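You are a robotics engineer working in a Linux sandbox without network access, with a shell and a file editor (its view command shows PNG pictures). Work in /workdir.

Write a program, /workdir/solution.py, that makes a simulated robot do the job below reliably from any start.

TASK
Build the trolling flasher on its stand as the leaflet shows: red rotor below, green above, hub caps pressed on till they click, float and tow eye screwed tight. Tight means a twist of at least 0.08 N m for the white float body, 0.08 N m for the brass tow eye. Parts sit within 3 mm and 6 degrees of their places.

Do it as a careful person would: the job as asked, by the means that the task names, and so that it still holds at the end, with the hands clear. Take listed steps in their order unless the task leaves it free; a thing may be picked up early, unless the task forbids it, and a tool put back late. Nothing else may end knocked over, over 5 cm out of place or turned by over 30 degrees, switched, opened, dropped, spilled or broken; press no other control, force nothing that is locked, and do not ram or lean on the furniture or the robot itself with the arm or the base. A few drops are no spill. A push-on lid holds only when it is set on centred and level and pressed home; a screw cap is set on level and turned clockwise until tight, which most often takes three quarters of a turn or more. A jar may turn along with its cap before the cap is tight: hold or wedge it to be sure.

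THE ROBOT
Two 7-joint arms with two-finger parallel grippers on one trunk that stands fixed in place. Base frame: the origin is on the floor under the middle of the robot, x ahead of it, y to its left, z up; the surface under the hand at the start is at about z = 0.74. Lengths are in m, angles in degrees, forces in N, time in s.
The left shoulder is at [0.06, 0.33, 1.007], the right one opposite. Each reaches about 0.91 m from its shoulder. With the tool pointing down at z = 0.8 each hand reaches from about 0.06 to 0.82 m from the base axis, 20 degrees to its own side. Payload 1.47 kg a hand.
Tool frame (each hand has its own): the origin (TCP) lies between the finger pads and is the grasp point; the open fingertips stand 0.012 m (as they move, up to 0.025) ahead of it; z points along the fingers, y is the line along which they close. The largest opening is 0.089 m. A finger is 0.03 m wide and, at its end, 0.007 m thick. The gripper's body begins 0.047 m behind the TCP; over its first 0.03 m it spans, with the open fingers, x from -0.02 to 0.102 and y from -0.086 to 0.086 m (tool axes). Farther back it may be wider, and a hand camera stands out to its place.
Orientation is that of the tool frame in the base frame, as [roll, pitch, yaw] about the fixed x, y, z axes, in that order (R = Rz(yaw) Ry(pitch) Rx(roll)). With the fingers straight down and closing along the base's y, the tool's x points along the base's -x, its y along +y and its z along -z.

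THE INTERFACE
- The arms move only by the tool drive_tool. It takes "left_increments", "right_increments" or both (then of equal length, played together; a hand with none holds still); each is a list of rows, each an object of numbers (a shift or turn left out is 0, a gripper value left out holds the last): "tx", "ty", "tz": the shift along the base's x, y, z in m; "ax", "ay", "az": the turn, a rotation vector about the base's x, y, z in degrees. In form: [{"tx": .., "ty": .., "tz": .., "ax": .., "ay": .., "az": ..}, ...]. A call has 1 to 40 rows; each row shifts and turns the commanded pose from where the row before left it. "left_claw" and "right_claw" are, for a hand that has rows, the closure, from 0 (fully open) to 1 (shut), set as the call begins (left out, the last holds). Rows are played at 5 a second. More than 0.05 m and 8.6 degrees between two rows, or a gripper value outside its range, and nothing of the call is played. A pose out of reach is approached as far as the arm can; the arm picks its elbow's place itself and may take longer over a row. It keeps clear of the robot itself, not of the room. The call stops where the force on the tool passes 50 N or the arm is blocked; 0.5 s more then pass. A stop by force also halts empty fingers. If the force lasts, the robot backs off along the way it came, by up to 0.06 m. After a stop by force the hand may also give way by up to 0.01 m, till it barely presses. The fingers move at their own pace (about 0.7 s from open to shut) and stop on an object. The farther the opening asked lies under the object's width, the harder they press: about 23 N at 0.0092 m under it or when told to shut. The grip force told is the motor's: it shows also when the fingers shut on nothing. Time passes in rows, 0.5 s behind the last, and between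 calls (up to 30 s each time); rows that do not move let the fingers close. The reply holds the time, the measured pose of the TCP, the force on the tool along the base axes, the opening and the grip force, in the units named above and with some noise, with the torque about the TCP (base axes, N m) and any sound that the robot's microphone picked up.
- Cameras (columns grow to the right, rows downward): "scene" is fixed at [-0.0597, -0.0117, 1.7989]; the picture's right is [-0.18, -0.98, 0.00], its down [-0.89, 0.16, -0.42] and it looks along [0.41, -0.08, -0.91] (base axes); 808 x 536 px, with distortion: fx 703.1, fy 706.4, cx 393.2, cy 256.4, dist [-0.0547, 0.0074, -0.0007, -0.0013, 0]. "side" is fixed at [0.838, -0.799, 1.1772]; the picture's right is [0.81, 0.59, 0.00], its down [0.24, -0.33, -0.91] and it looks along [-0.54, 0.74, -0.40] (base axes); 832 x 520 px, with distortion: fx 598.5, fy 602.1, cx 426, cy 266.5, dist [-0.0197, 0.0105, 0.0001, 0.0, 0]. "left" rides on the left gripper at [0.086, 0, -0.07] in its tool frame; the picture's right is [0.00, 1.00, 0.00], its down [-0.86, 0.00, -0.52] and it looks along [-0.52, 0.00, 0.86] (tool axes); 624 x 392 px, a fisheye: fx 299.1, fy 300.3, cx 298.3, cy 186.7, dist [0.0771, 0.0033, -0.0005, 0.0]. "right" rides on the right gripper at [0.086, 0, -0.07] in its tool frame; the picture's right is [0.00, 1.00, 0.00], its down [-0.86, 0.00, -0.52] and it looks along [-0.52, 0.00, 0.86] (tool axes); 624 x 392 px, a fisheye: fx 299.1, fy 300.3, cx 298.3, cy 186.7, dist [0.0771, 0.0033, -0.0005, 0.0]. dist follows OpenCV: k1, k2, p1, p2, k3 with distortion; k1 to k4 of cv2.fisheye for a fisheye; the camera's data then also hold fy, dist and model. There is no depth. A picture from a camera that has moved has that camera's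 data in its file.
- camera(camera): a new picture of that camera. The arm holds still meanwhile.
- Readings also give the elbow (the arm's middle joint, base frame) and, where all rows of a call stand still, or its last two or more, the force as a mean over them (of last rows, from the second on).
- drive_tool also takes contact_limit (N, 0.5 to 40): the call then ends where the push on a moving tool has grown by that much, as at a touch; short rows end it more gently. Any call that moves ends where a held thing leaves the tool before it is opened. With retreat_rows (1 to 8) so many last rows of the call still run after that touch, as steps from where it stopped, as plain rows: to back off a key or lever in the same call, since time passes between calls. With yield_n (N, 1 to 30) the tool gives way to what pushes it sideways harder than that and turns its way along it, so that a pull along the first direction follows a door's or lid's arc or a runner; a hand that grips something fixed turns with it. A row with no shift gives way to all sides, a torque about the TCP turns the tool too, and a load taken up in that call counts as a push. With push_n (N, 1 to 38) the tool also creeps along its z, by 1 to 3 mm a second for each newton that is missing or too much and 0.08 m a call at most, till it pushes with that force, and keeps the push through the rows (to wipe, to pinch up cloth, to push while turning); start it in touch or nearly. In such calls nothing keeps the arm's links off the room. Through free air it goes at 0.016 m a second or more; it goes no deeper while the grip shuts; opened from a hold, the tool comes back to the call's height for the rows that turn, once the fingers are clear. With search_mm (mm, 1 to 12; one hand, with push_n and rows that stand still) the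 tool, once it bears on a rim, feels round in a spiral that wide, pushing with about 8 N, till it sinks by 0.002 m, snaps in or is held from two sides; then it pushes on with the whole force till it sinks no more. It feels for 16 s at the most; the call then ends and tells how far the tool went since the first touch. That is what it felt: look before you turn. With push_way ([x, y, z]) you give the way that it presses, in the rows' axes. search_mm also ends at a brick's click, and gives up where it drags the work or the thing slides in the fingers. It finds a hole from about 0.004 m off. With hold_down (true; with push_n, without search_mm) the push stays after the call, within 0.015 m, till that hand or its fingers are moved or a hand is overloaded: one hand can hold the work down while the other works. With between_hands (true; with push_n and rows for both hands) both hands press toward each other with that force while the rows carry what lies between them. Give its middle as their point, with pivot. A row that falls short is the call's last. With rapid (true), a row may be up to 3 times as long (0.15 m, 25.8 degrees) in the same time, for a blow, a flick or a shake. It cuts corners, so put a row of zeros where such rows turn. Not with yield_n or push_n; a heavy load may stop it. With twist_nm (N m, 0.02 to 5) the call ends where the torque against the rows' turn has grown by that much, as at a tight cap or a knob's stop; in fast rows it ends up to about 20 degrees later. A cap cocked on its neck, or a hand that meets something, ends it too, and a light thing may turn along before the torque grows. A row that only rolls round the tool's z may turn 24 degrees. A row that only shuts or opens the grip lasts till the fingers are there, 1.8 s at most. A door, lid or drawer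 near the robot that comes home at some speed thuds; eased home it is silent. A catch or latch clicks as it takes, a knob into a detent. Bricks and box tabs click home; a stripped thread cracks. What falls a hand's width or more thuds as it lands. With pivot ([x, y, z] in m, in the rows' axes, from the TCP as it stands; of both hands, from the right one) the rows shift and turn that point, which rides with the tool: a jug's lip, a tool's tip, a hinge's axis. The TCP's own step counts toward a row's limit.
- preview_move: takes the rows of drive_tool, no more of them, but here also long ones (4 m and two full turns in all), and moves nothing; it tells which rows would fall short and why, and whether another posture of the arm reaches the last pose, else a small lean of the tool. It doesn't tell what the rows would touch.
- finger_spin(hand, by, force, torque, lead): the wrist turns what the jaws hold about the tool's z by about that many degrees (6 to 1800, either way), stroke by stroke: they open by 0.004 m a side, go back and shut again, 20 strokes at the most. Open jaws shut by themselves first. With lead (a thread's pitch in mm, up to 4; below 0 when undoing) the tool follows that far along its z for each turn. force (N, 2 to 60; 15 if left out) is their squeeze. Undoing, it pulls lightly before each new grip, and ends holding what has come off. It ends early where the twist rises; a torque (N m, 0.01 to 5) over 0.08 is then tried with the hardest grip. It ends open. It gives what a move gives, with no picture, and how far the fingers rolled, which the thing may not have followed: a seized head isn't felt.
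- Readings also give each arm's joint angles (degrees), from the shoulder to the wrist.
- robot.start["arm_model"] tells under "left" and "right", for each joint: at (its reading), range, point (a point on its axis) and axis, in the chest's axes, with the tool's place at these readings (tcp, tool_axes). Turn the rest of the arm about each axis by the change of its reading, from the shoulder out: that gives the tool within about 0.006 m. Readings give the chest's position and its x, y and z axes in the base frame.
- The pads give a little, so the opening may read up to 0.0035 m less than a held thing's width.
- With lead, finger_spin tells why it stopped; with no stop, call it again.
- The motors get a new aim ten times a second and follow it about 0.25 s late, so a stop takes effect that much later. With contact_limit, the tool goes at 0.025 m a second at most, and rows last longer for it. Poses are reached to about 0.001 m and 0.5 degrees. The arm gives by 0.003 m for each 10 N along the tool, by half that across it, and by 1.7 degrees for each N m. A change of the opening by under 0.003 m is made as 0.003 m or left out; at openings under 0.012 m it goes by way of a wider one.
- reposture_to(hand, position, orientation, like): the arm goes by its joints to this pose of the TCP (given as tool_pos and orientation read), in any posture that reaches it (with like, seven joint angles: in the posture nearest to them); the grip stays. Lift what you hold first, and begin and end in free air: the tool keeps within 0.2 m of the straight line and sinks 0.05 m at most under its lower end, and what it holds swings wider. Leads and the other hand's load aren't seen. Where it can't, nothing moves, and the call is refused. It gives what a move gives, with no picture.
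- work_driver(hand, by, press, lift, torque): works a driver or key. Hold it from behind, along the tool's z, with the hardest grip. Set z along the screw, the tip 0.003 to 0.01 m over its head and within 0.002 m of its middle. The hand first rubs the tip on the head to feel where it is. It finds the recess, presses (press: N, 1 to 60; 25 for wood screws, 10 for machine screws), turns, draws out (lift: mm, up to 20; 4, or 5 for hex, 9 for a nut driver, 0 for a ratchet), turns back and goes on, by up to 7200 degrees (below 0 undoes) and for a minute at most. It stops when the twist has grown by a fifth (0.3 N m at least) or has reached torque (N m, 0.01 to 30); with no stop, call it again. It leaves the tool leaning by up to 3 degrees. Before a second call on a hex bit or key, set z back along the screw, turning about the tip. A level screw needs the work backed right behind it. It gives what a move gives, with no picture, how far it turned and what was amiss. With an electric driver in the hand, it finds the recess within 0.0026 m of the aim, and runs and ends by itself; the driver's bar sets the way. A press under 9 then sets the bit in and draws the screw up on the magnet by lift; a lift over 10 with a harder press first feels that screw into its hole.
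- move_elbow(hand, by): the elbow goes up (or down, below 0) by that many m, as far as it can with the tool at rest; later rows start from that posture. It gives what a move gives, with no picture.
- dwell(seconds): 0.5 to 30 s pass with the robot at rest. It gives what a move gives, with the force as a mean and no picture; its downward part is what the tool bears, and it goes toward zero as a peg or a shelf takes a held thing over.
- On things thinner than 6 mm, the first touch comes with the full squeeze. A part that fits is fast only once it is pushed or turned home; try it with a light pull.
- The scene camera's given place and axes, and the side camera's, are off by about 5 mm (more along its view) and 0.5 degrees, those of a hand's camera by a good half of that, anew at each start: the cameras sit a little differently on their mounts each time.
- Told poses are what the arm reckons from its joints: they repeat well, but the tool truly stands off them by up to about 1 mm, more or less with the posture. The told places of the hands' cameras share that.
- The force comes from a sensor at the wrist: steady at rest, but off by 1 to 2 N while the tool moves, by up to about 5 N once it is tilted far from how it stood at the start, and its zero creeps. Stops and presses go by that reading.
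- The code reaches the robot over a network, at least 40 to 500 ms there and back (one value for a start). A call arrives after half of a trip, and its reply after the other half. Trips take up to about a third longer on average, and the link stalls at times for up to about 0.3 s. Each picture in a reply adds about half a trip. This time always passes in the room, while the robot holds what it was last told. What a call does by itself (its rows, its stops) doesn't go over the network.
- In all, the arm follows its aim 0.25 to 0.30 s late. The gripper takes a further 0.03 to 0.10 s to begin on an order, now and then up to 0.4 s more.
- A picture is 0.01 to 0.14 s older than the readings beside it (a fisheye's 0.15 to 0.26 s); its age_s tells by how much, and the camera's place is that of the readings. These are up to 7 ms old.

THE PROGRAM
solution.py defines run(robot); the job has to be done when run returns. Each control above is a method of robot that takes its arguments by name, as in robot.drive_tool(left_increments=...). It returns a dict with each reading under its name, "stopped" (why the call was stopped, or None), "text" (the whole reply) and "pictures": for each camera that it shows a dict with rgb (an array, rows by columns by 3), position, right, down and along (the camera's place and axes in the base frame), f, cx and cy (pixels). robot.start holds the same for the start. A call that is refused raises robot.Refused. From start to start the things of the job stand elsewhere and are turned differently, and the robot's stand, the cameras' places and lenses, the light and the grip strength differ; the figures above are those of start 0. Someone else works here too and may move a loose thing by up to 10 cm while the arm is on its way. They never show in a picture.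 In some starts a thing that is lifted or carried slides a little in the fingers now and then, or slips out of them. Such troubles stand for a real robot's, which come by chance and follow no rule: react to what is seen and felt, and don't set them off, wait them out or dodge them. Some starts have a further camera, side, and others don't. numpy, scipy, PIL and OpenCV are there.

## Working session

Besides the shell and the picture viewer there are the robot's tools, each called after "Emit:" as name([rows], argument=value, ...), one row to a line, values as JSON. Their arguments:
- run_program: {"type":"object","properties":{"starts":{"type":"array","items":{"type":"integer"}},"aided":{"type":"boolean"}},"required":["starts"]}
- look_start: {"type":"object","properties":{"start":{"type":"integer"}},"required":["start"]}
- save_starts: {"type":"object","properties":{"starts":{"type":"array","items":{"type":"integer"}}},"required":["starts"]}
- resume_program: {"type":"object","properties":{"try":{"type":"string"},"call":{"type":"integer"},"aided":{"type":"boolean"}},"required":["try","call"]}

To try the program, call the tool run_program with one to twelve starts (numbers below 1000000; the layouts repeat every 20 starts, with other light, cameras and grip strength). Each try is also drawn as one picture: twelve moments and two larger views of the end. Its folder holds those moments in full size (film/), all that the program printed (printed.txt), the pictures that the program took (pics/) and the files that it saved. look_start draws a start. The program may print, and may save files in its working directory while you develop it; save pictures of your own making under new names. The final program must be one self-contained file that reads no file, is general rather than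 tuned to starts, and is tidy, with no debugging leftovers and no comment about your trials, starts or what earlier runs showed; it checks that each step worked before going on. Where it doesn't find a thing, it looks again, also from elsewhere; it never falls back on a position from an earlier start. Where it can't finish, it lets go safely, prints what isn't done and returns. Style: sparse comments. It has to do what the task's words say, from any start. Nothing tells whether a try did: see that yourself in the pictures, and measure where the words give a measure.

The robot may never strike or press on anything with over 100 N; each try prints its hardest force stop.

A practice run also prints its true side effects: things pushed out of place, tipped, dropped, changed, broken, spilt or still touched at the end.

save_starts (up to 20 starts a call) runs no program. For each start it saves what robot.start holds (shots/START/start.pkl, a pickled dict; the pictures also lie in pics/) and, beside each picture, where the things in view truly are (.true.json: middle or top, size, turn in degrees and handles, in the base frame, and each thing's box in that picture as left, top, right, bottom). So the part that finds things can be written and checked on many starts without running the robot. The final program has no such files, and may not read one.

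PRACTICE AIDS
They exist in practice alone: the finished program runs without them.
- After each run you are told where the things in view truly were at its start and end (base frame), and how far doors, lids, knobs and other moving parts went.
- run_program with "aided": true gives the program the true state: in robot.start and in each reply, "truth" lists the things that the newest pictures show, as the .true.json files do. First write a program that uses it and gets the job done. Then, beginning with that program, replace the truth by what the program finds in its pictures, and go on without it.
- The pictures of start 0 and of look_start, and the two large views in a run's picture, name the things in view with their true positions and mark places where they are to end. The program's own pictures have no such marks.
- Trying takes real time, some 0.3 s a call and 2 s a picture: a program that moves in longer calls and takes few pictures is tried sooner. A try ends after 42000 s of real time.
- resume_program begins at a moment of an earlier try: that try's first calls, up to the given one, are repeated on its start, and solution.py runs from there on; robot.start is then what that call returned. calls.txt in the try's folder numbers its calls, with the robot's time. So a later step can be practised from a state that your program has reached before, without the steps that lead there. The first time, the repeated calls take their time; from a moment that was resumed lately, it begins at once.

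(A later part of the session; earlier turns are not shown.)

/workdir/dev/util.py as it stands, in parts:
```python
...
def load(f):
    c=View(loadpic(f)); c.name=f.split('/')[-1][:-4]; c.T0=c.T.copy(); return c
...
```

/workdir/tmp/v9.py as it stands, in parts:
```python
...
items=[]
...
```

```bash
cd /workdir; cat src/d_view.py src/e_fit.py dev/build.sh dev/util.py dev/dims.py; cat solution.py
```

```text
# ------------------------------------------------------------------ vision

LUMA_CHROMA = np.array([[0.3, 0.5, 0.2], [1.0, -1.0, 0.0], [0.35, 0.35, -0.7]], np.float32)


def sample(image, uv):
    flat = uv.reshape(-1, 1, 2).astype(np.float32)
    flat = np.pad(flat, ((0, -len(flat) % 64), (0, 0), (0, 0))).reshape(-1, 64, 2)
    out = cv2.remap(image, flat, None, cv2.INTER_LINEAR, borderMode=cv2.BORDER_REPLICATE)
    return out.reshape(-1, *image.shape[2:])[:uv.size // 2].reshape(*uv.shape[:-1], *image.shape[2:])


class View:
    """A picture with the camera's pose. `blockers` are (shape, pose) pairs known to stand in it."""

    def __init__(self, picture):
        axes = np.array([picture['right'], picture['down'], picture['along']], float).T
        self.T = pose(Rotation.from_matrix(axes).as_matrix(), picture['position'])
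        self.focal = np.array([picture['f'], picture['fy']], float)
        self.centre = np.array([picture['cx'], picture['cy']], float)
        self.dist = np.array(picture['dist'], float)
        self.fisheye = picture['model'] == 'fisheye'
        self.rgb = np.asarray(picture['rgb'])
        self.size = np.array(self.rgb.shape[1::-1])
        self.signal = cv2.GaussianBlur(self.rgb.astype(np.float32), (0, 0), 0.5) @ LUMA_CHROMA.T
        self.blockers = []

    @property
    def eye(self):
        return self.T[:3, 3]

    def stretch(self, t):
        k, s = self.dist, t * t
        if self.fisheye:
            return 1 + s * (k[0] + s * (k[1] + s * (k[2] + s * k[3])))
        return 1 + s * (k[0] + s * k[1])

    def project(self, points):
        q = (points - self.eye) @ self.T[:3, :3]
        r = np.hypot(q[..., 0], q[..., 1]) + 1e-12
        t = np.arctan2(r, q[..., 2])
        t = np.minimum(t, 1.6) if self.fisheye else np.tan(np.minimum(t, 1.0))
        return q[..., :2] * (t * self.stretch(t) / r)[..., None] * self.focal + self.centre

    def rays(self, uv):
        xy = (np.asarray(uv, float) - self.centre) / self.focal
        r = np.hypot(xy[..., 0], xy[..., 1]) + 1e-12
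        t = r
        for _ in range(10):
            t = r / self.stretch(t)
        t = t if self.fisheye else np.arctan(t)
        return np.concatenate([xy * (np.sin(t) / r)[..., None], np.cos(t)[..., None]], -1) @ self.T[:3, :3].T

    def on_level(self, uv, z):
        ray = self.rays(uv)
        return self.eye + ray * ((z - self.eye[2]) / np.minimum(ray[..., 2], -1e-3))[..., None]

    def shows(self, points, margin=3):
        uv = self.project(points)
        ok = ((uv > margin) & (uv < self.size - 1 - margin)).all(-1)
        for shape, T in self.blockers:
            eye, local = apply(inv(T), self.eye), apply(inv(T), points)
            near = ok & (np.linalg.norm(np.cross(unit(local - eye), shape.middle - eye), axis=1) < shape.radius)
            if near.any():
                ok[near] = ~shape.hides(eye, local[near])
        return ok


class Outline:
    """The edges of a shape that a view shows, and where the picture has them."""

    def __init__(self, view, shape, T):
        eye = apply(inv(T), view.eye)
        ray = unit(shape.edge - eye)
        f1, f2 = (ray * shape.n1).sum(1), (ray * shape.n2).sum(1)
        limb = f1 * f2 < 0
        i = np.flatnonzero(limb | (shape.sharp & (np.maximum(f1, f2) < -0.12)))
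        i = i[np.abs((ray[i] * shape.along[i]).sum(1)) < 0.95]
        i = i[~shape.hides(eye, shape.edge[i])]
        self.possible = shape.weight[i].sum()
        i = i[view.shows(apply(T, shape.edge[i]))]
        side = unit(np.cross(shape.along[i], ray[i]))
        side *= np.where((side * (shape.n1[i] + shape.n2[i])).sum(1) < 0, -1, 1)[:, None]
        self.view, self.index = view, i
        self.points, self.side = shape.edge[i], side
        self.colour, self.weight = shape.edge_colour[i], shape.weight[i]
        self.outer = limb[i] & ~shape.hides(eye, self.points + side * 0.7 * MM, 1.0)
        self.uv = view.project(apply(T, self.points))
        self.tangent = unit(view.project(apply(T, self.points + shape.along[i] * 0.1 * MM)) - self.uv)
        self.across = self.tangent[:, ::-1] * [1, -1]
        step = ((view.project(apply(T, self.points + side * 0.1 * MM)) - self.uv) * self.across).sum(1)
        self.across *= np.sign(step)[:, None]
        self.scale = np.abs(step) / (0.1 * MM)

    def measure(self, reach):
        """Sets each point's offset (pixels) to the likeliest edge within reach, and that edge's strength."""
        s = np.arange(-reach - 1.5, reach + 1.6, 0.5)
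        line = self.uv[:, None] + self.across[:, None] * s[:, None]
        colours = sum(sample(self.view.signal, line + k * self.tangent[:, None]) for k in (-1, 0, 1)) / 3
        slope = np.linalg.norm(colours[:, 3:] - colours[:, :-3], axis=2) / (0.4 + colours[:, 2:-1, 0] / 200)
        s = (s[3:] + s[:-3])[1:-1] / 2
        before, here, after = slope[:, :-2], slope[:, 1:-1], slope[:, 2:]
        merit = np.where((here >= before) & (here > after), np.sqrt(here), 0) * np.exp(-(s / reach) ** 2)
        k = merit.argmax(1)
        n = np.arange(len(k))
        a, b, c = before[n, k], here[n, k], after[n, k]
        self.offset = s[k] + np.clip(0.25 * (a - c) / np.minimum(a - 2 * b + c, -1e-6), -0.3, 0.3)
        self.strength = np.where(merit[n, k] > 0, np.clip((b - 3) / 15, 0, 1), 0)


def refine(shape, T, views, reaches=(6, 4, 3, 2, 2), slack=(20, 20, 20, 40, 40, 40), axes=None, play=0.0,
           pivot=None):
    """Moves the pose until the shape's edges lie on those of the pictures.

    `slack` is how far (mm, degrees) it may be off, along and about `axes`;
    `play` is how far (mm) the cameras may disagree with each other.
    """
    start, count = T, len(views)
    pivot = shape.middle if pivot is None else pivot
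    A = np.kron(np.eye(2), np.eye(3) if axes is None else axes)
    prior = A @ np.diag(1 / (np.array(slack) * np.repeat([MM, np.pi / 180], 3)) ** 2) @ A.T
    offsets = np.zeros((count, 3))
    for reach in reaches:
        middle = apply(T, pivot)
        rows, misses, weights = [], [], []
        for k, view in enumerate(views):
            line = Outline(view, shape, shifted(T, offsets[k]))
            if len(line.uv) < 4:
                continue
            line.measure(reach)
            side = line.side @ T[:3, :3].T
            J = np.zeros((len(side), 6 + 3 * count))
            J[:, :3] = J[:, 6 + 3 * k:9 + 3 * k] = side
            J[:, 3:6] = np.cross(apply(T, line.points) - middle, side)
            rows.append(J * line.scale[:, None])
            misses.append(line.offset)
            weights.append(line.weight * line.strength * np.where(line.outer, 1.0, 0.6))
        if not rows:
            break
        J, miss, weight = np.vstack(rows), np.concatenate(misses), np.concatenate(weights)
        P = np.eye(6 + 3 * count) / (max(play, 1e-3) * MM) ** 2
        P[:6, :6] = prior
        away = np.r_[middle - apply(start, pivot), np.radians(turn_of(T @ inv(start))), offsets.ravel()]
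        x = np.zeros(len(P))
        for width in (0.6, 0.3, 0.2):
            w = weight / (1 + ((miss - J @ x) / (width * reach)) ** 2) ** 2 / 0.8 ** 2
            x = np.linalg.solve((J.T * w) @ J + P, (J.T * w) @ miss - P @ away)
        T = shifted(turned(T, turn(np.degrees(x[3:6])), middle), x[:3])
        offsets += x[6:].reshape(-1, 3)
    return T, offsets

#!/bin/bash
cd /workdir; cat src/[a-z]_*.py > dev/sol.py
import sys,glob,json,pickle,time; sys.path.insert(0,'/workdir/dev')
from sol import *
np.set_printoptions(precision=2,suppress=True,linewidth=170)
def loadpic(f):
    d=json.load(open(f[:-3]+'json')); d['rgb']=cv2.imread(f)[...,::-1].copy(); return d
def load(f):
    c=View(loadpic(f)); c.name=f.split('/')[-1][:-4]; c.T0=c.T.copy(); return c
def crop(c,T,half=0.04,n=300,items=(),gamma=0.75,up=None,label=None):
    T=np.asarray(T,float); a=unit(T-c.eye); up=Z if abs(a[2])<0.97 else -c.T[:3,1]; r=unit(np.cross(a,up)); d=np.cross(a,r)
    g=np.linspace(-half,half,n); A,B=np.meshgrid(g,g)
    uv=c.project(T+A.reshape(-1,1)*r+B.reshape(-1,1)*d).reshape(n,n,2).astype(np.float32)
    im=cv2.remap(c.rgb,uv[...,0],uv[...,1],cv2.INTER_CUBIC); im=(255*(im/255.)**gamma).astype(np.uint8)
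    for shape,S in items:
        o=Outline(c,shape,S); P=apply(S,o.points)-c.eye; P=P*(norm(T-c.eye)/(P@a))[:,None]+c.eye-T
        for p,ou in zip(P,o.outer):
            x,y=(p@r+half)/(2*half)*(n-1),(p@d+half)/(2*half)*(n-1)
            cv2.circle(im,(int(x*16),int(y*16)),12,(0,255,255) if ou else (255,0,255),-1,cv2.LINE_AA,4)
    cv2.putText(im,label or getattr(c,'name',''),(2,12),0,0.4,(255,255,0))
    return im
def ortho(c,O,u,v,xr,yr,ppm=8,gamma=0.75):
    """picture on the plane O + x u + y v (mm ranges), with a 5 mm grid of dots"""
    xs=np.arange(xr[0],xr[1],1/ppm); ys=np.arange(yr[1],yr[0],-1/ppm); A,B=np.meshgrid(xs,ys)
    uv=c.project(O+MM*(A[...,None]*u+B[...,None]*v)).astype(np.float32)
    im=cv2.remap(c.rgb,uv[...,0],uv[...,1],cv2.INTER_CUBIC); im=(255*(im/255.)**gamma).astype(np.uint8)
    for x in range(int(np.ceil(xr[0]/5))*5,xr[1],5):
        for y in range(int(np.ceil(yr[0]/5))*5,yr[1],5):
            cv2.circle(im,(int((x-xr[0])*ppm),int((yr[1]-y)*ppm)),2 if x==0 or y==0 else 1,(0,255,255) if x%10==0 and y%10==0 else (0,0,255),-1)
    return im
def save(f,rows):
    w=max(sum(i.shape[1] for i in r) for r in rows); out=[]
    for r in rows:
        h=max(i.shape[0] for i in r)
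        x=np.hstack([np.pad(i,((0,h-i.shape[0]),(0,0),(0,0))) for i in r]); out.append(np.pad(x,((0,0),(0,w-x.shape[1]),(0,0))))
    cv2.imwrite(f,np.vstack(out)[...,::-1])
from util import *
from scipy.spatial import cKDTree
def fitdims(build,d0,items,iters=5,reach=(5,4,3,2,2,2),play=1.0,sig=2.0,keep=None,fixed=False):
    """items: list of [T, views, kw]; returns dims, poses, offsets"""
    names=list(d0); d=np.array([d0[k] for k in names],float); dini=d.copy()
    mk=lambda d,kw: build(**dict(zip(names,d)),**kw)
    for it in range(iters):
        Js=[];rs=[];ws=[];blocks=[]; offs=[]
        for item in items:
            T,V,kw=item; sh=mk(d,kw)
            if fixed: off=np.zeros((len(V),3))
            else: T,off=refine(sh,T,V,(reach[it],)*2+(2,),play=play)
            item[0]=T; offs.append(off)
            pert=[mk(d+0.15*np.eye(len(d))[k],kw) for k in range(len(d))]
            Jd=[];Jp=[]
            for k,(v,o) in enumerate(zip(V,off)):
                S=shifted(T,o); l=Outline(v,sh,S)
                if len(l.uv)<3: continue
                l.measure(reach[it]); J=np.zeros((len(l.uv),len(d))); w=l.weight*l.strength
                if keep: w=w*keep(l)
                for j,p in enumerate(pert):
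                    m=Outline(v,p,S); dist,i=cKDTree(np.c_[m.points/MM,m.side*3]).query(np.c_[l.points/MM,l.side*3])
                    J[:,j]=np.clip(((m.uv[i]-l.uv)*l.across).sum(1)/0.15,-8,8)*(dist<1.5)*(np.abs(np.linalg.norm(m.points[i]-l.points,axis=1))>1e-9)
                side=l.side@T[:3,:3].T; K=np.zeros((len(side),6+3*len(V))); K[:,:3]=K[:,6+3*k:9+3*k]=side*MM; K[:,3:6]=np.cross(apply(T,l.points)-T[:3,3],side)*0.01
                Jd.append(J); Jp.append(K*l.scale[:,None]*(not fixed)); rs.append(l.offset); ws.append(w/(1+(l.offset/(0.35*reach[it]))**2)**2)
            Js.append(np.vstack(Jd)); blocks.append(np.vstack(Jp))
        from scipy.linalg import block_diag
        J=np.c_[np.vstack(Js),block_diag(*blocks)]; r=np.concatenate(rs); w=np.concatenate(ws)
        P=np.eye(J.shape[1])*0.01; P[:len(d),:len(d)]=np.eye(len(d))/sig**2
        k=len(d)
        for b in blocks: P[k+6:k+b.shape[1],k+6:k+b.shape[1]]=np.eye(b.shape[1]-6)/play**2; k+=b.shape[1]
        H=(J.T*w)@J/0.36+P; g=(J.T*w)@r/0.36; g[:len(d)]-=(d-dini)/sig**2
        x=np.linalg.solve(H,g); d=d+x[:len(d)]
    sd=np.sqrt(np.diag(np.linalg.inv(H)))
    print('rms',round(float(np.sqrt((w*r*r).sum()/w.sum())),3),' '.join(f'{n}={v:.2f}({s:.2f})' for n,v,s in zip(names,d,sd)))
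    return [(mk(d,kw),T,V,o) for (T,V,kw),o in zip(items,offs)]
def show(res,half,n=320):
    return [[crop(v,apply(T,sh.middle),half,n,[(sh,shifted(T,o))]) for v,o in zip(V,off)] for sh,T,V,off in res]
"""Builds the trolling flasher on its stand.

Parts are located by fitting their shapes to hand-camera pictures. A part that
cannot be picked up the way it has to be set on is passed from hand to hand.
Every part is measured again in the fingers, and checked once it is in place.
"""
import itertools
import math

import cv2
import numpy as np
from scipy.spatial import ConvexHull
from scipy.spatial.transform import Rotation

MM = 0.001
X, Y, Z = np.eye(3)
HANDS = ('left', 'right')
OTHER = {'left': 'right', 'right': 'left'}


# ---------------------------------------------------------------- geometry

def norm(v):
    return float(np.linalg.norm(v))


def unit(v):
    v = np.asarray(v, float)
    return v / (np.linalg.norm(v, axis=-1, keepdims=True) + 1e-12)


def turn(vector):
    """Rotation matrix of a rotation vector in degrees."""
    return cv2.Rodrigues(np.radians(np.asarray(vector, float)))[0]


def turn_of(R):
    return Rotation.from_matrix(R[:3, :3]).as_rotvec(degrees=True)


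def angle(a, b):
    return math.degrees(math.atan2(norm(np.cross(a, b)), float(np.dot(a, b))))


def heading(v):
    return math.degrees(math.atan2(v[1], v[0]))


def wrap(a, period=360.0):
    return (a + period / 2) % period - period / 2


def swing(a, b):
    """Smallest rotation that takes direction a to b."""
    axis = np.cross(a, b)
    if norm(axis) < 1e-9:
        axis = np.cross(a, X if abs(a[0]) < 0.9 else Y)
    return turn(unit(axis) * angle(a, b))


def pose(R=None, p=(0, 0, 0)):
    T = np.eye(4)
    if R is not None:
        T[:3, :3] = R
    T[:3, 3] = p
    return T


def inv(T):
    return pose(T[:3, :3].T, -T[:3, :3].T @ T[:3, 3])


def apply(T, points):
    return np.asarray(points) @ T[:3, :3].T + T[:3, 3]


def shifted(T, by):
    return pose(T[:3, :3], T[:3, 3] + by)


def turned(T, R, about):
    return pose(R @ T[:3, :3], about + R @ (T[:3, 3] - about))


def frame(y, z, p=(0, 0, 0)):
    y = unit(y)
    z = unit(z - y * np.dot(y, z))
    return pose(np.column_stack([np.cross(y, z), y, z]), p)


def pointing_down(yaw, p):
    """Tool pose with the fingers down and the camera looking towards yaw."""
    return pose(turn(Z * yaw) @ np.diag([-1.0, 1.0, -1.0]), p)


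def gap(A, B):
    return norm(A[:3, 3] - B[:3, 3]), norm(turn_of(A[:3, :3] @ B[:3, :3].T))


def between(A, B, s):
    R = turn(turn_of(B[:3, :3] @ A[:3, :3].T) * s) @ A[:3, :3]
    return pose(R, A[:3, 3] * (1 - s) + B[:3, 3] * s)

import pickle
def run(robot):
    log = []
    st = robot.start
    cmd = {h: pose(Rotation.from_euler('xyz', st[h + '_orientation'], degrees=True).as_matrix(), st[h + '_tool_pos']) for h in HANDS}
    def meas(r, h): return pose(Rotation.from_euler('xyz', r[h + '_orientation'], degrees=True).as_matrix(), r[h + '_tool_pos'])
    def note(tag, r):
        log.append((tag, {k: v for k, v in r.items() if k != 'pictures'}, {h: cmd[h].copy() for h in HANDS}))
        if 'time' in r:
            print(tag, r['time'], r['stopped'], *[(h, np.round((meas(r, h)[:3, 3] - cmd[h][:3, 3]) / MM, 1).tolist(), round(gap(meas(r, h), cmd[h])[1], 2), r[h + '_opening']) for h in HANDS])
    def go(tag, step=0.048, ang=8.4, rest=0, claw=None, **kw):
        goals = {h: kw.pop(h) for h in HANDS if h in kw}
        n = max([1] + [max(math.ceil(gap(T, cmd[h])[0] / step), math.ceil(gap(T, cmd[h])[1] / ang)) for h, T in goals.items()])
        for h, T in goals.items():
            d = np.r_[T[:3, 3] - cmd[h][:3, 3], turn_of(T @ inv(cmd[h]))] / n
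            kw[h + '_increments'] = [dict(zip(('tx', 'ty', 'tz', 'ax', 'ay', 'az'), map(float, d)))] * n + [{}] * rest
            if claw is not None: kw[h + '_claw'] = claw
            cmd[h] = T
        r = robot.drive_tool(**kw); note(f'{tag} n={n}', r); return r
    def pic(h):
        r = robot.camera(camera=h); d = r['pictures'][h]
        log.append(('pic', h, {k: v for k, v in d.items() if k != 'rgb'}))
    def repo(h, T, like=None):
        kw = dict(hand=h, position=T[:3, 3].tolist(), orientation=Rotation.from_matrix(T[:3, :3]).as_euler('xyz', degrees=True).tolist())
        if like is not None: kw['like'] = like
        try:
            r = robot.reposture_to(**kw); cmd[h] = T; note('repo', r); print(r[h + '_joint angles'], r[h + '_elbow'], r['text'][:200].split('\n')[0])
        except robot.Refused as e: print('refused', e)
    def tilt(yaw, p, t):
        T = pointing_down(yaw, p); return T @ pose(turn(Y * t))
    cap = [t['centre'] for t in st['truth'] if t['name'] == 'red hub cap'][0]
    o = np.array([cap[0] - 0.34, cap[1] - 0.204, 0])
    pic('left'); pic('right')
    repo('left', tilt(180, o + [0.37, 0.30, 0.94], 15), [0, 0, 0, 70, 0, 70, 0])
    repo('right', tilt(180, o + [0.37, -0.19, 0.94], 15), [0, 0, 0, 70, 0, 70, 0])
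    note('wait', robot.dwell(seconds=0.5))
    pic('left'); pic('right')
    go('s2', left=shifted(cmd['left'], [0, -0.13, 0]), right=shifted(cmd['right'], [0, -0.13, 0]))
    pic('left'); note('wait', robot.dwell(seconds=0.5)); pic('left'); pic('right')
    go('s3', left=shifted(cmd['left'], [0, -0.13, 0]), right=shifted(cmd['right'], [0, -0.13, 0]), rest=2, rapid=True, step=0.14)
    pic('left'); pic('right')
    note('wait', robot.dwell(seconds=0.5))
    if o[1] > 0.1:
        go('turn', left=pointing_down(90, o + [0.37, 0.2, 0.94]), right=pointing_down(270, o + [0.37, -0.3, 0.94]), rest=1, rapid=True, step=0.14, ang=25)
        for d in ([0.001, 0, 0], [0.0005, 0, 0], [-0.001, 0, 0], [0, 0.001, 0], [0, -0.0005, 0], [0, 0, -0.02], [0, 0, 0.0005]):
            go('small', left=shifted(cmd['left'], d), right=shifted(cmd['right'], d))
        print(robot.preview_move(left_increments=[dict(tx=0.2), dict(tx=0.5), dict(az=-170)]))
    else:
        P = np.array([0.38, 0.0, 0.95])
        go('fingers', left=pointing_down(180, P), rest=2)
        MOUNT = pose(np.array([[0, 1, 0], [-0.856, 0, -0.517], [-0.517, 0, 0.856]]).T, [0.086, 0, -0.07])
        def viewfrom(az, dist, el, up):
            a = turn(Z * az) @ [math.cos(math.radians(el)), 0, -math.sin(math.radians(el))]
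            r = np.cross(Z, a); C = frame(np.cross(a, r), a, P + Z * up - a * dist)
            T = C @ inv(MOUNT); T[:3, :3] = Rotation.from_matrix(T[:3, :3]).as_matrix(); return T
        go('side', right=viewfrom(90, 0.25, 0, 0.06), rest=2); pic('right'); pic('left')
        go('fingers', left=pointing_down(90, P), rest=2, rapid=True, ang=25); pic('right'); pic('left')
        for c in (0.3, 0.6, 0.8, 0.9, 1.0):
            go('claw', left=cmd['left'], claw=c); note('wait', robot.dwell(seconds=0.5)); pic('right'); pic('left')
        go('fingers', left=pointing_down(135, P), rest=2, rapid=True, ang=25); pic('right')
    pickle.dump(log, open('log.pkl', 'wb'))
```

View /workdir/start0/pics/000_scene.png

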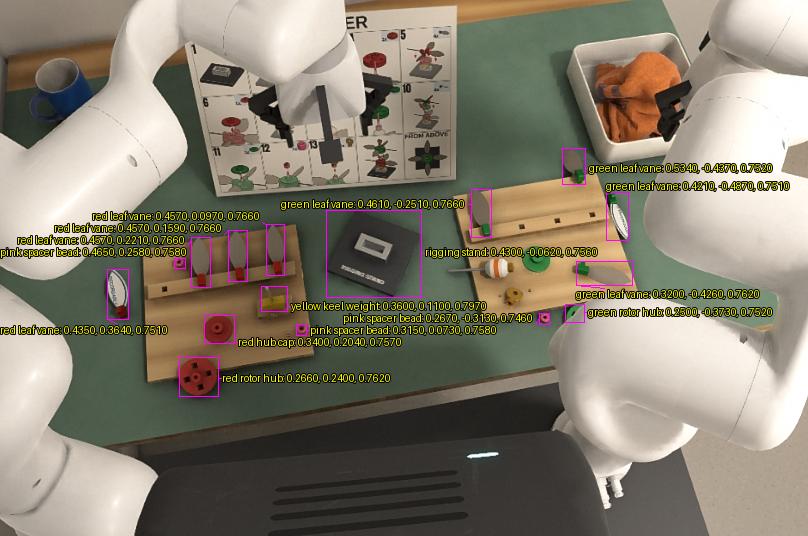

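View /workdir/tmp/leaf.png

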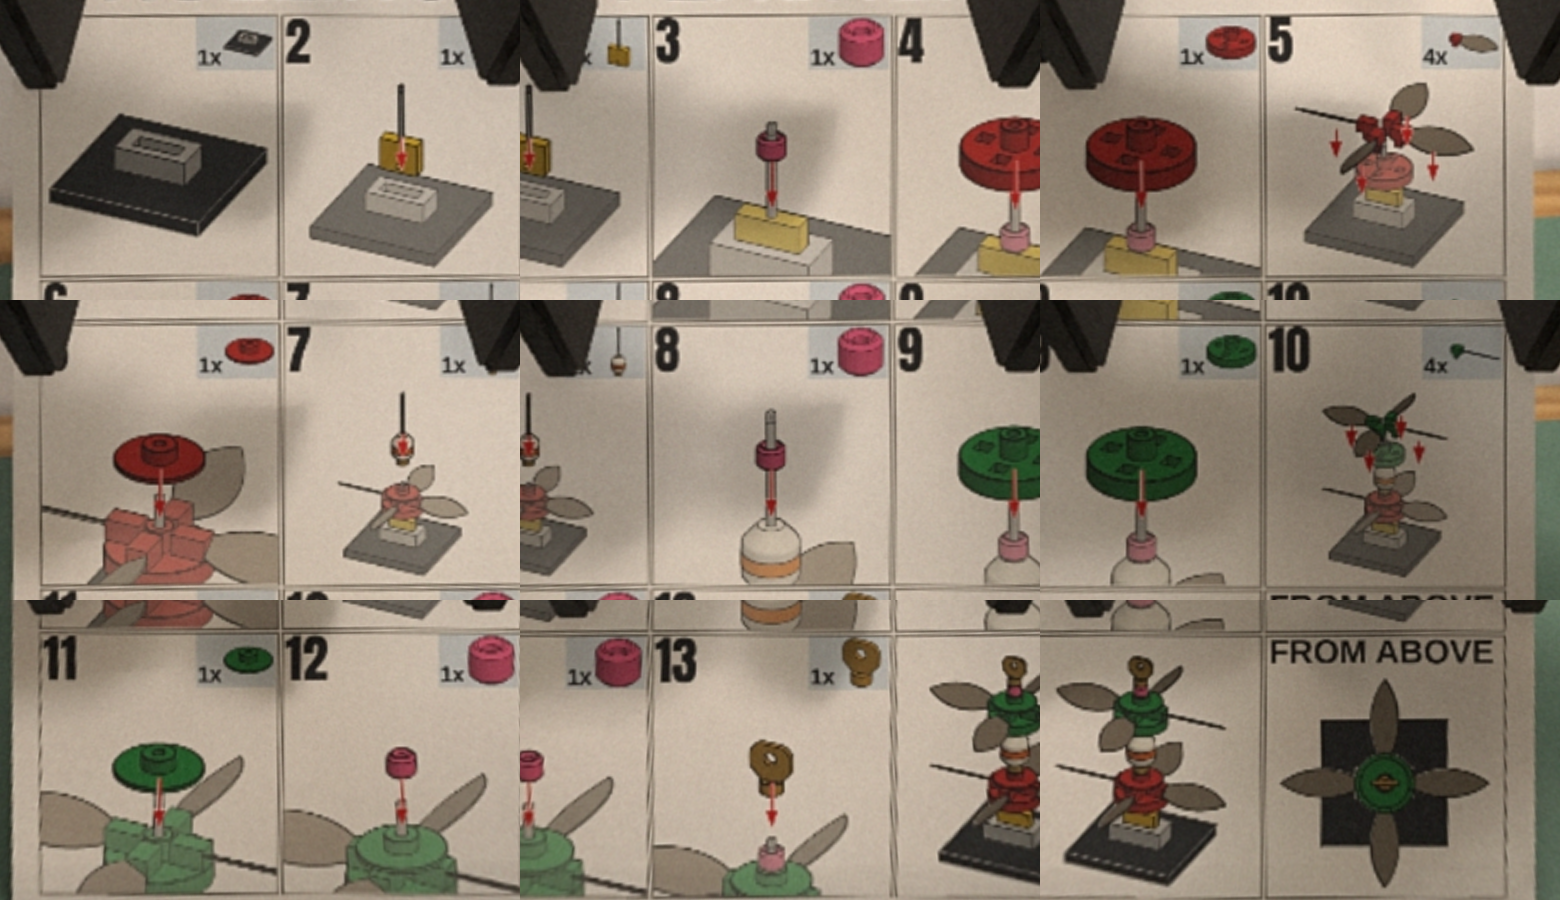

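View /workdir/tmp/a.png

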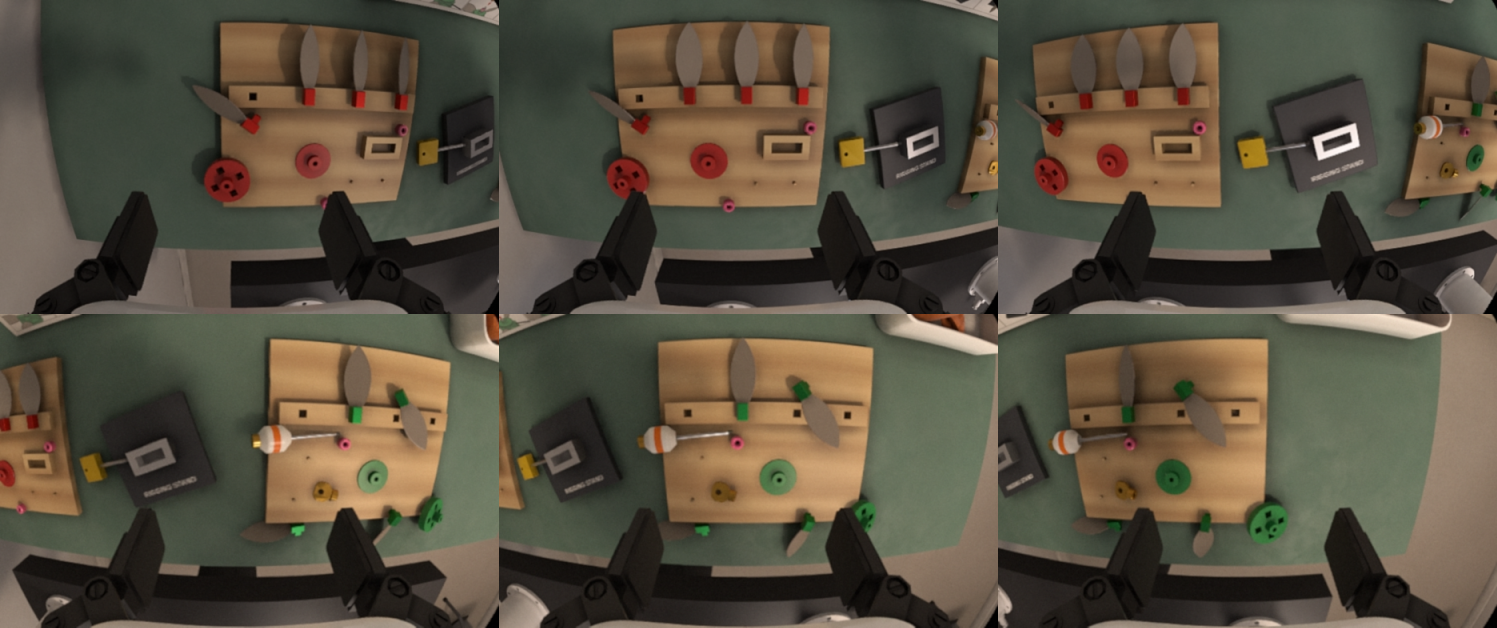

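```bash
cd /workdir; cat tmp/v9.py; ls shots/0 shots/0/pics runs/004_start5/pics; python -c "
import pickle,json
s=pickle.load(open('shots/0/start.pkl','rb'))
for k,v in s.items():
    if k not in('pictures',): print(k, str(v)[:1500])
"
```

```text
import sys; sys.path.insert(0,'dev')
from util import *
from scipy.spatial import cKDTree
from scipy.linalg import block_diag
MOUNT=pose(Rotation.from_euler('xyz',[-31.14,0,90],degrees=True).as_matrix(),[0.0863,0,-0.0705])
print(MOUNT)
def tipz(o): return 12-42.04+math.sqrt(55**2-(o/2-8.98)**2)
def fingers(g,pt,pw,pz,pl,t,w,tz,l,rt,rw,rz,o):
    z=tipz(o); h=o/2+g; S=[]
    for s in (-1,1):
        S+=[(box((-pw,pw),(s*h,s*(h+pt)),(z+pz-pl,z+pz)),DARK),(box((-w,w),(s*(h+pt),s*(h+t)),(z+tz-l,z+tz)),DARK),(box((-rw,rw),(s*(h+t),s*(h+rt)),(z-40,z+rz)),DARK)]
    return Shape(S)
items=[]
for s in range(20):
    d=pickle.load(open(f'shots/{s}/start.pkl','rb'))
    for h in HANDS:
        v=View(d['pictures'][h]); v.T=MOUNT.copy(); items.append([np.eye(4),[(v,88.8)]])
L=[load(f) for f in sorted(glob.glob('runs/004_start5/pics/*left.png'))][-7:]
for v in L: v.T=MOUNT.copy()
items.append([np.eye(4),list(zip(L,(88.8,88.8,61.9,36.0,18.0,7.9)))*4])
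d0=dict(g=0,pt=2,pw=15,pz=-1,pl=38,t=6.5,w=16,tz=0,l=40,rt=12,rw=9,rz=-11); names=list(d0); d=np.array(list(d0.values()),float); di=d.copy()
c=MOUNT[:3,3]
for reach in (12,10,8,6,4,3,3,2,2,2):
    cache={}
    def mk(o,k):
        if (o,k) not in cache: cache[o,k]=fingers(*(d+(0.15*np.eye(len(d))[k] if k>=0 else 0)),o)
        return cache[o,k]
    Js=[];B=[];rs=[];ws=[]
    for T,V in items:
        Jp=[]
        for v,o in V:
            l=Outline(v,mk(o,-1),T); l.measure(reach); J=np.zeros((len(l.uv),len(d)))
            if reach<=6:
              for j in range(len(d)):
                m=Outline(v,mk(o,j),T); dist,i=cKDTree(np.c_[m.points/MM,m.side*3]).query(np.c_[l.points/MM,l.side*3]); J[:,j]=np.clip(((m.uv[i]-l.uv)*l.across).sum(1)/0.15,-8,8)*(dist<1.5)
            side=l.side@T[:3,:3].T; Jp.append(np.c_[side*MM,np.cross(apply(T,l.points)-apply(T,c),side)*np.pi/180]*l.scale[:,None])
            Js.append(J); rs.append(l.offset); ws.append(l.weight*l.strength/(1+(l.offset/(0.35*reach))**2)**2*(l.points[:,2]/MM>tipz(o)-33)*np.where(l.outer,1,0.5 if reach<6 else 0))
        B.append(np.vstack(Jp))
    J=np.c_[np.vstack(Js),block_diag(*B)]; r=np.concatenate(rs); w=np.concatenate(ws)/0.36
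    sig=np.r_[np.full(len(d),1.0),np.tile([1.6]*3+[0.2]*3,len(items))]
    away=np.r_[d-di,np.concatenate([np.r_[(apply(T,c)-c)/MM,turn_of(T)] for T,V in items])]
    x=np.linalg.solve((J.T*w)@J+np.diag(sig**-2),(J.T*w)@r-away/sig**2); d+=x[:len(d)]
    for it,y in zip(items,x[len(d):].reshape(-1,6)): it[0]=shifted(turned(it[0],turn(y[3:]),apply(it[0],c)),y[:3]*MM)
print('rms',np.sqrt((w*r*r).sum()/w.sum()),' '.join(f'{n}={v:.2f}' for n,v in zip(names,d)))
A=np.array([np.r_[(apply(T,c)-c)/MM,turn_of(T)] for T,V in items]); print(A.mean(0),A.std(0),A[-1])
cache={}
def cr(v,o,T,s): return crop(v,[0,s*(o/2+3)*MM,0],0.03,260,[(mk(o,-1),T)],0.5)[::-1]
save('tmp/a.png',[[cr(items[k][1][0][0],88.8,items[k][0],s) for k in (0,3,6) for s in (-1,1)],[cr(v,o,items[-1][0],1) for v,o in items[-1][1][:6]]])
runs/004_start5/pics:
000_left.json
000_left.png
000_right.json
000_right.png
000_scene.json
000_scene.png
000_side.json
000_side.png
001_left.json
001_left.png
002_right.json
002_right.png
007_left.json
007_left.png
008_right.json
008_right.png
010_left.json
010_left.png
012_left.json
012_left.png
014_right.json
014_right.png
016_left.json
016_left.png
017_right.json
017_right.png
022_right.json
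022_right.png
023_left.json
023_left.png
026_right.json
026_right.png
027_left.json
027_left.png
030_right.json
030_right.png
031_left.json
031_left.png
035_right.json
035_right.png
036_left.json
036_left.png
039_right.json
039_right.png
040_left.json
040_left.png
044_right.json
044_right.png
045_left.json
045_left.png
048_right.json
048_right.png
049_left.json
049_left.png
051_right.json
051_right.png

shots/0:
pics
start.pkl

shots/0/pics:
000_left.json
000_left.png
000_left.true.json
000_right.json
000_right.png
000_right.true.json
000_scene.json
000_scene.png
000_scene.true.json
000_side.json
000_side.png
000_side.true.json
stopped None
text time: 0.0
left_tool_pos: [0.4624, -0.0161, 1.0713]
left_orientation: [-180.0, 0.0, 180.0]
left_wrist_force: [0.0, 0.0, 0.0]
left_moment: [0.0, 0.0, 0.0]
left_opening: 0.0889
left_grasp_force: 0.0
left_joint angles: [25.9, 11.0, 16.9, 86.8, -3.2, 82.7, -137.1]
left_elbow: [0.1481, 0.2701, 1.285]
right_tool_pos: [0.3902, -0.4977, 1.0632]
right_orientation: [-180.0, -0.1, -179.9]
right_wrist_force: [0.0, 0.0, 0.0]
right_moment: [0.0, 0.0, 0.0]
right_opening: 0.0889
right_grasp_force: 0.1
right_joint angles: [-68.1, -26.1, 32.8, 121.7, 13.9, 81.0, 139.7]
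right_elbow: [0.0531, -0.237, 1.2899]
chest position: [0.0, 0.0001, 1.0071]
chest axes: [[1.0, 0.0, 0.0], [0.0, 1.0, 0.0], [0.0, 0.0, 1.0]]
time 0.0
left_tool_pos [0.4624, -0.0161, 1.0713]
left_orientation [-180.0, 0.0, 180.0]
left_wrist_force [0.0, 0.0, 0.0]
left_moment [0.0, 0.0, 0.0]
left_opening 0.0889
left_grasp_force 0.0
left_joint angles [25.9, 11.0, 16.9, 86.8, -3.2, 82.7, -137.1]
left_elbow [0.1481, 0.2701, 1.285]
right_tool_pos [0.3902, -0.4977, 1.0632]
right_orientation [-180.0, -0.1, -179.9]
right_wrist_force [0.0, 0.0, 0.0]
right_moment [0.0, 0.0, 0.0]
right_opening 0.0889
right_grasp_force 0.1
right_joint angles [-68.1, -26.1, 32.8, 121.7, 13.9, 81.0, 139.7]
right_elbow [0.0531, -0.237, 1.2899]
chest position [0.0, 0.0001, 1.0071]
chest axes [[1.0, 0.0, 0.0], [0.0, 1.0, 0.0], [0.0, 0.0, 1.0]]
arm_model {'left': {'at': [25.86, 11.01, 16.95, 86.77, -3.24, 82.74, -137.1], 'range': [[-175.0, 175.0], [-116.0, 118.0], [-175.0, 175.0], [-3.0, 181.0], [-175.0, 175.0], [-95.0, 178.0], [-175.0, 175.0]], 'point': [[0.06, 0.33, 0.0], [0.06, 0.33, 0.0], [0.1104, 0.3056, 0.2876], [0.1481, 0.2703, 0.278], [0.407, 0.0355, 0.3112], [0.407, 0.0355, 0.3112], [0.4626, -0.0162, 0.2141]], 'axis': [[0.0, 0.0, -1.0], [0.4361, 0.8999, 0.0], [-0.1719, 0.0833, -0.9816], [0.6746, 0.736, -0.0557], [-0.7264, 0.6754, 0.1272], [0.681, 0.7323, 0.0003], [0.0003, -0.0008, 1.0]], 'slides': [False, False, False, False, False, False, False], 'tcp': [0.4626, -0.0161, 0.0643], 'tool_axes': [[-1.0, 0.0004, 0.0003], [0.0004, 1.0, 0.0008], [-0.0003, 0.0008, -1.0]]}, 'right': {'at': [-68.06, -26.08, 32.82, 121.65, 13.88, 81.0, 139.71], 'range': [[-175.0, 175.0], [-116.0, 118.0], [-175.0, 175.0], [-3.0, 181.0], [-175.0, 175.0], [-95.0, 178.0], [-175.0, 175.0]], 'point': [[0.06, -0.33, 0.0], [0.06, -0.33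, 0.0], [0.0119, -0.2105, 0.2632], [0.0531, -0.2367, 0.2826], [0.3325, -0.4483, 0.3031], [0.3325, -0.4483, 0.3031], [0.3904, -0.4975, 0.2061]], 'axis': [[0.0, 0.0, 1.0], [0.9276, 0.3737, 0.0], [-0.1642, 0.4077, 0.8982], [0.5976, 0.7656, -0.2383], [0.7543, -0.6375, -0.1569], [0.6454, 0.7639, -0.0014], [-0.0013, -0.0008, -1.0]], 'slides': [False, False, False, False, False, False, False], 'tcp': [0.3902, -0.4976, 0.0563], 'tool_axes': [[-1.0, -0.0017, 0.0013], [-0.0017, 1.0, -0.0008], [-0.0013, -0.0008, -1.0]]}}
```

```bash
cd /workdir; python -c "
import pickle,numpy as np
np.set_printoptions(precision=2,suppress=True,linewidth=200)
for s in range(20):
    d=pickle.load(open(f'shots/{s}/start.pkl','rb'))
    print(s,np.array(d['left_tool_pos']),np.array(d['left_joint angles']).round(),np.array(d['right_tool_pos']),np.array(d['right_joint angles']).round(),d['chest position'],list(d['pictures']), np.array(d['pictures']['scene']['position']))
for t in pickle.load(open('runs/004_start12/log.pkl','rb')):
    if t[0]!='pic' and t[0][:5] not in('small','wait'): print(t[0],t[1].get('left_joint angles'),t[1].get('right_joint angles'))
"; cat shots/3/pics/000_scene.true.json | head -c 900
```

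```text
0 [ 0.46 -0.02  1.07] [  26.   11.   17.   87.   -3.   83. -137.] [ 0.39 -0.5   1.06] [-68. -26.  33. 122.  14.  81. 140.] [0.0, 0.0001, 1.0071] ['scene', 'right', 'left', 'side'] [-0.06 -0.01  1.8 ]
1 [0.42 0.19 1.05] [  39.  -19.  -15.  122.   -5.   76. -154.] [ 0.44 -0.15  1.04] [  83.  -20.  -50.  117.  -16.   76. -141.] [0.0001, -0.0, 1.007] ['scene', 'right', 'left', 'side'] [-0.21 -0.32  1.62]
2 [0.45 0.12 1.05] [  41.   -8.  -12.  112.   -2.   75. -150.] [ 0.43 -0.26  1.06] [  90.  -46.  -54.  118.  -36.   92. -136.] [-0.0001, -0.0, 1.0069] ['scene', 'right', 'left', 'side'] [ 0.7  -0.04  1.82]
3 [0.37 0.12 1.09] [  61.  -21.  -22.  116.   -8.   84. -139.] [ 0.47 -0.22  0.99] [ 102.  -41.  -69.  120.  -39.   80. -134.] [-0.0001, 0.0001, 1.0071] ['scene', 'right', 'left', 'side'] [ 0.05 -0.06  1.84]
4 [0.39 0.06 1.07] [  33.  -10.    6.  110.    1.   80. -141.] [ 0.5 -0.3  1. ] [  81.  -18.  -69.  117.  -18.   70. -161.] [0.0001, -0.0002, 1.007] ['scene', 'right', 'left', 'side'] [ 0.05 -0.19  1.81]
5 [0.43 0.16 1.  ] [  39.  -13.  -14.  124.   -3.   68. -153.] [ 0.45 -0.28  1.04] [  91.  -48.  -59.  120.  -40.   90. -137.] [-0.0, -0.0001, 1.007] ['scene', 'right', 'left', 'side'] [0.68 0.06 1.85]
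6 [0.53 0.09 1.01] [   5.   10.   25.   99.   -4.   72. -149.] [ 0.45 -0.34  1.02] [  68.  -34.  -55.  124.  -28.   79. -156.] [-0.0002, -0.0, 1.0071] ['scene', 'right', 'left', 'side'] [ 0.17 -0.11  1.83]
7 [0.46 0.04 1.  ] [  29.    3.    7.  108.   -0.   69. -144.] [ 0.48 -0.38  0.99] [  76.  -37.  -68.  122.  -35.   76. -158.] [-0.0, 0.0001, 1.0069] ['scene', 'right', 'left', 'side'] [ 0.2  -0.22  1.87]
8 [0.43 0.16 1.01] [  39.  -14.  -14.  123.   -4.   70. -153.] [ 0.41 -0.21  1.04] [  80.  -34.  -47.  124.  -24.   81. -138.] [-0.0, -0.0001, 1.007] ['scene', 'right', 'left', 'side'] [0.06 0.32 2.17]
9 [0.44 0.14 0.99] [  40.  -10.  -13.  124.   -2.   66. -152.] [ 0.49 -0.32  1.02] [  72.  -23.  -61.  117.  -20.   75. -162.] [0.0001, 0.0001, 1.0069] ['scene', 'right', 'left', 'side'] [0.63 0.14 1.83]
10 [0.37 0.12 1.07] [  61.  -21.  -22.  119.   -8.   81. -138.] [ 0.48 -0.32  1.01] [  72.  -28.  -60.  121.  -25.   75. -158.] [0.0001, 0.0, 1.0069] ['scene', 'right', 'left', 'side'] [0.48 0.07 2.22]
11 [0.44 0.14 1.04] [  40.  -11.  -13.  116.   -3.   74. -152.] [ 0.43 -0.16  1.03] [  83.  -22.  -50.  119.  -17.   76. -141.] [-0.0001, -0.0, 1.0071] ['scene', 'right', 'left', 'side'] [ 0.05 -0.06  1.83]
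12 [0.43 0.17 1.04] [  40.  -14.  -14.  120.   -4.   74. -153.] [ 0.48 -0.24  1.01] [ 102.  -42.  -69.  116.  -40.   84. -136.] [-0.0002, -0.0, 1.0068] ['scene', 'right', 'left', 'side'] [0.62 0.07 1.81]
13 [0.39 0.04 1.09] [  29.   -8.   11.  105.    2.   83. -140.] [ 0.44 -0.33  1.03] [  66.  -34.  -52.  124.  -27.   80. -156.] [0.0001, 0.0, 1.0069] ['scene', 'right', 'left', 'side'] [0.64 0.12 2.15]
14 [0.44 0.15 1.  ] [  40.  -11.  -13.  122.   -3.   69. -152.] [ 0.52 -0.33  1.01] [ -87.   37.  105.  112.  -36.   82. -152.] [0.0001, 0.0001, 1.0071] ['scene', 'right', 'left', 'side'] [ 0.08 -0.02  1.82]
15 [0.44 0.14 1.01] [  40.  -10.  -13.  121.   -2.   70. -152.] [ 0.56 -0.31  1.02] [ 110.  -42.  -84.  101.  -42.   86. -148.] [0.0002, 0.0001, 1.007] ['scene', 'right', 'left', 'side'] [ 0.04 -0.13  1.81]
16 [0.43 0.16 1.02] [  40.  -14.  -14.  122.   -4.   71. -153.] [ 0.39 -0.25  1.09] [  76.  -40.  -42.  120.  -26.   92. -139.] [-0.0001, 0.0001, 1.007] ['scene', 'right', 'left', 'side'] [0.66 0.06 1.85]
17 [0.38 0.1  1.08] [  51.  -17.  -12.  116.   -4.   81. -141.] [ 0.4  -0.23  1.09] [  78.  -37.  -43.  119.  -24.   90. -139.] [0.0001, -0.0001, 1.007] ['scene', 'right', 'left', 'side'] [0.7  0.02 1.8 ]
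18 [0.42 0.2  1.02] [  38.  -20.  -16.  127.   -6.   72. -155.] [ 0.43 -0.16  1.04] [  83.  -23.  -50.  118.  -18.   78. -141.] [-0.0002, -0.0, 1.0068] ['scene', 'right', 'left', 'side'] [ 0.01 -0.    1.85]
19 [0.44 0.14 1.03] [  46.  -10.  -17.  116.   -3.   73. -150.] [ 0.41 -0.22  1.07] [  78.  -34.  -44.  120.  -23.   87. -139.] [-0.0001, 0.0, 1.007] ['scene', 'right', 'left', 'side'] [-0.03  0.42  2.13]
repo [59.0, -73.2, -62.8, 144.5, -65.4, 77.9, 28.8] [101.6, -42.4, -69.4, 116.2, -39.6, 83.6, -136.1]
repo [59.0, -73.1, -62.8, 144.5, -65.4, 77.9, 28.7] [38.5, -6.9, 3.9, 132.9, -14.1, 43.4, 51.9]
s2 n=3 [71.9, -64.6, -57.9, 149.2, -61.6, 72.8, 48.4] [30.7, -22.0, -3.8, 147.6, -12.3, 41.3, 35.4]
s3 n=1 [91.8, -49.3, -58.5, 144.5, -56.8, 65.7, 65.6] [23.0, -31.8, -17.3, 154.1, -16.2, 42.4, 17.7]
turn n=4 [86.9, -74.4, -63.3, 134.9, -59.9, 96.6, -42.6] [54.8, -12.5, -26.9, 133.3, -6.6, 58.0, -58.3]
{"time_s": 0.0, "things": [{"name": "rigging stand", "centre": [0.337, 0.042, 0.756], "size": [0.12, 0.12, 0.033], "yaw": 111.0, "tilt": 0, "foot_top_z": [0.74, 0.773], "box": [367, 193, 442, 269]}, {"name": "yellow keel weight", "centre": [0.35, 0.211, 0.795], "size": [0.036, 0.012, 0.087], "yaw": -19.0, "tilt": 0, "foot_top_z": [0.752, 0.839], "box": [299, 165, 322, 194]}, {"name": "pink spacer bead", "centre": [0.388, 0.303, 0.758], "size": [0.015, 0.015, 0.012], "yaw": -107.0, "tilt": 0, "foot_top_z": [0.752, 0.764], "box": [265, 138, 275, 149]}, {"name": "pink spacer bead", "centre": [0.421, 0.189, 0.746], "size": [0.015, 0.015, 0.012], "yaw": -146.0, "tilt": 0, "foot_top_z": [0.74, 0.752], "box": [337, 148, 347, 159]}, {"name": "pink spacer bead", "centre": [0.285, -0.103, 0.758], "size": [0.015, 0.015, 0.012], "yaw": -169.0, "tilt": 0, "foot_top_z": [0.752, 0.764], "box":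 [472, 28
```

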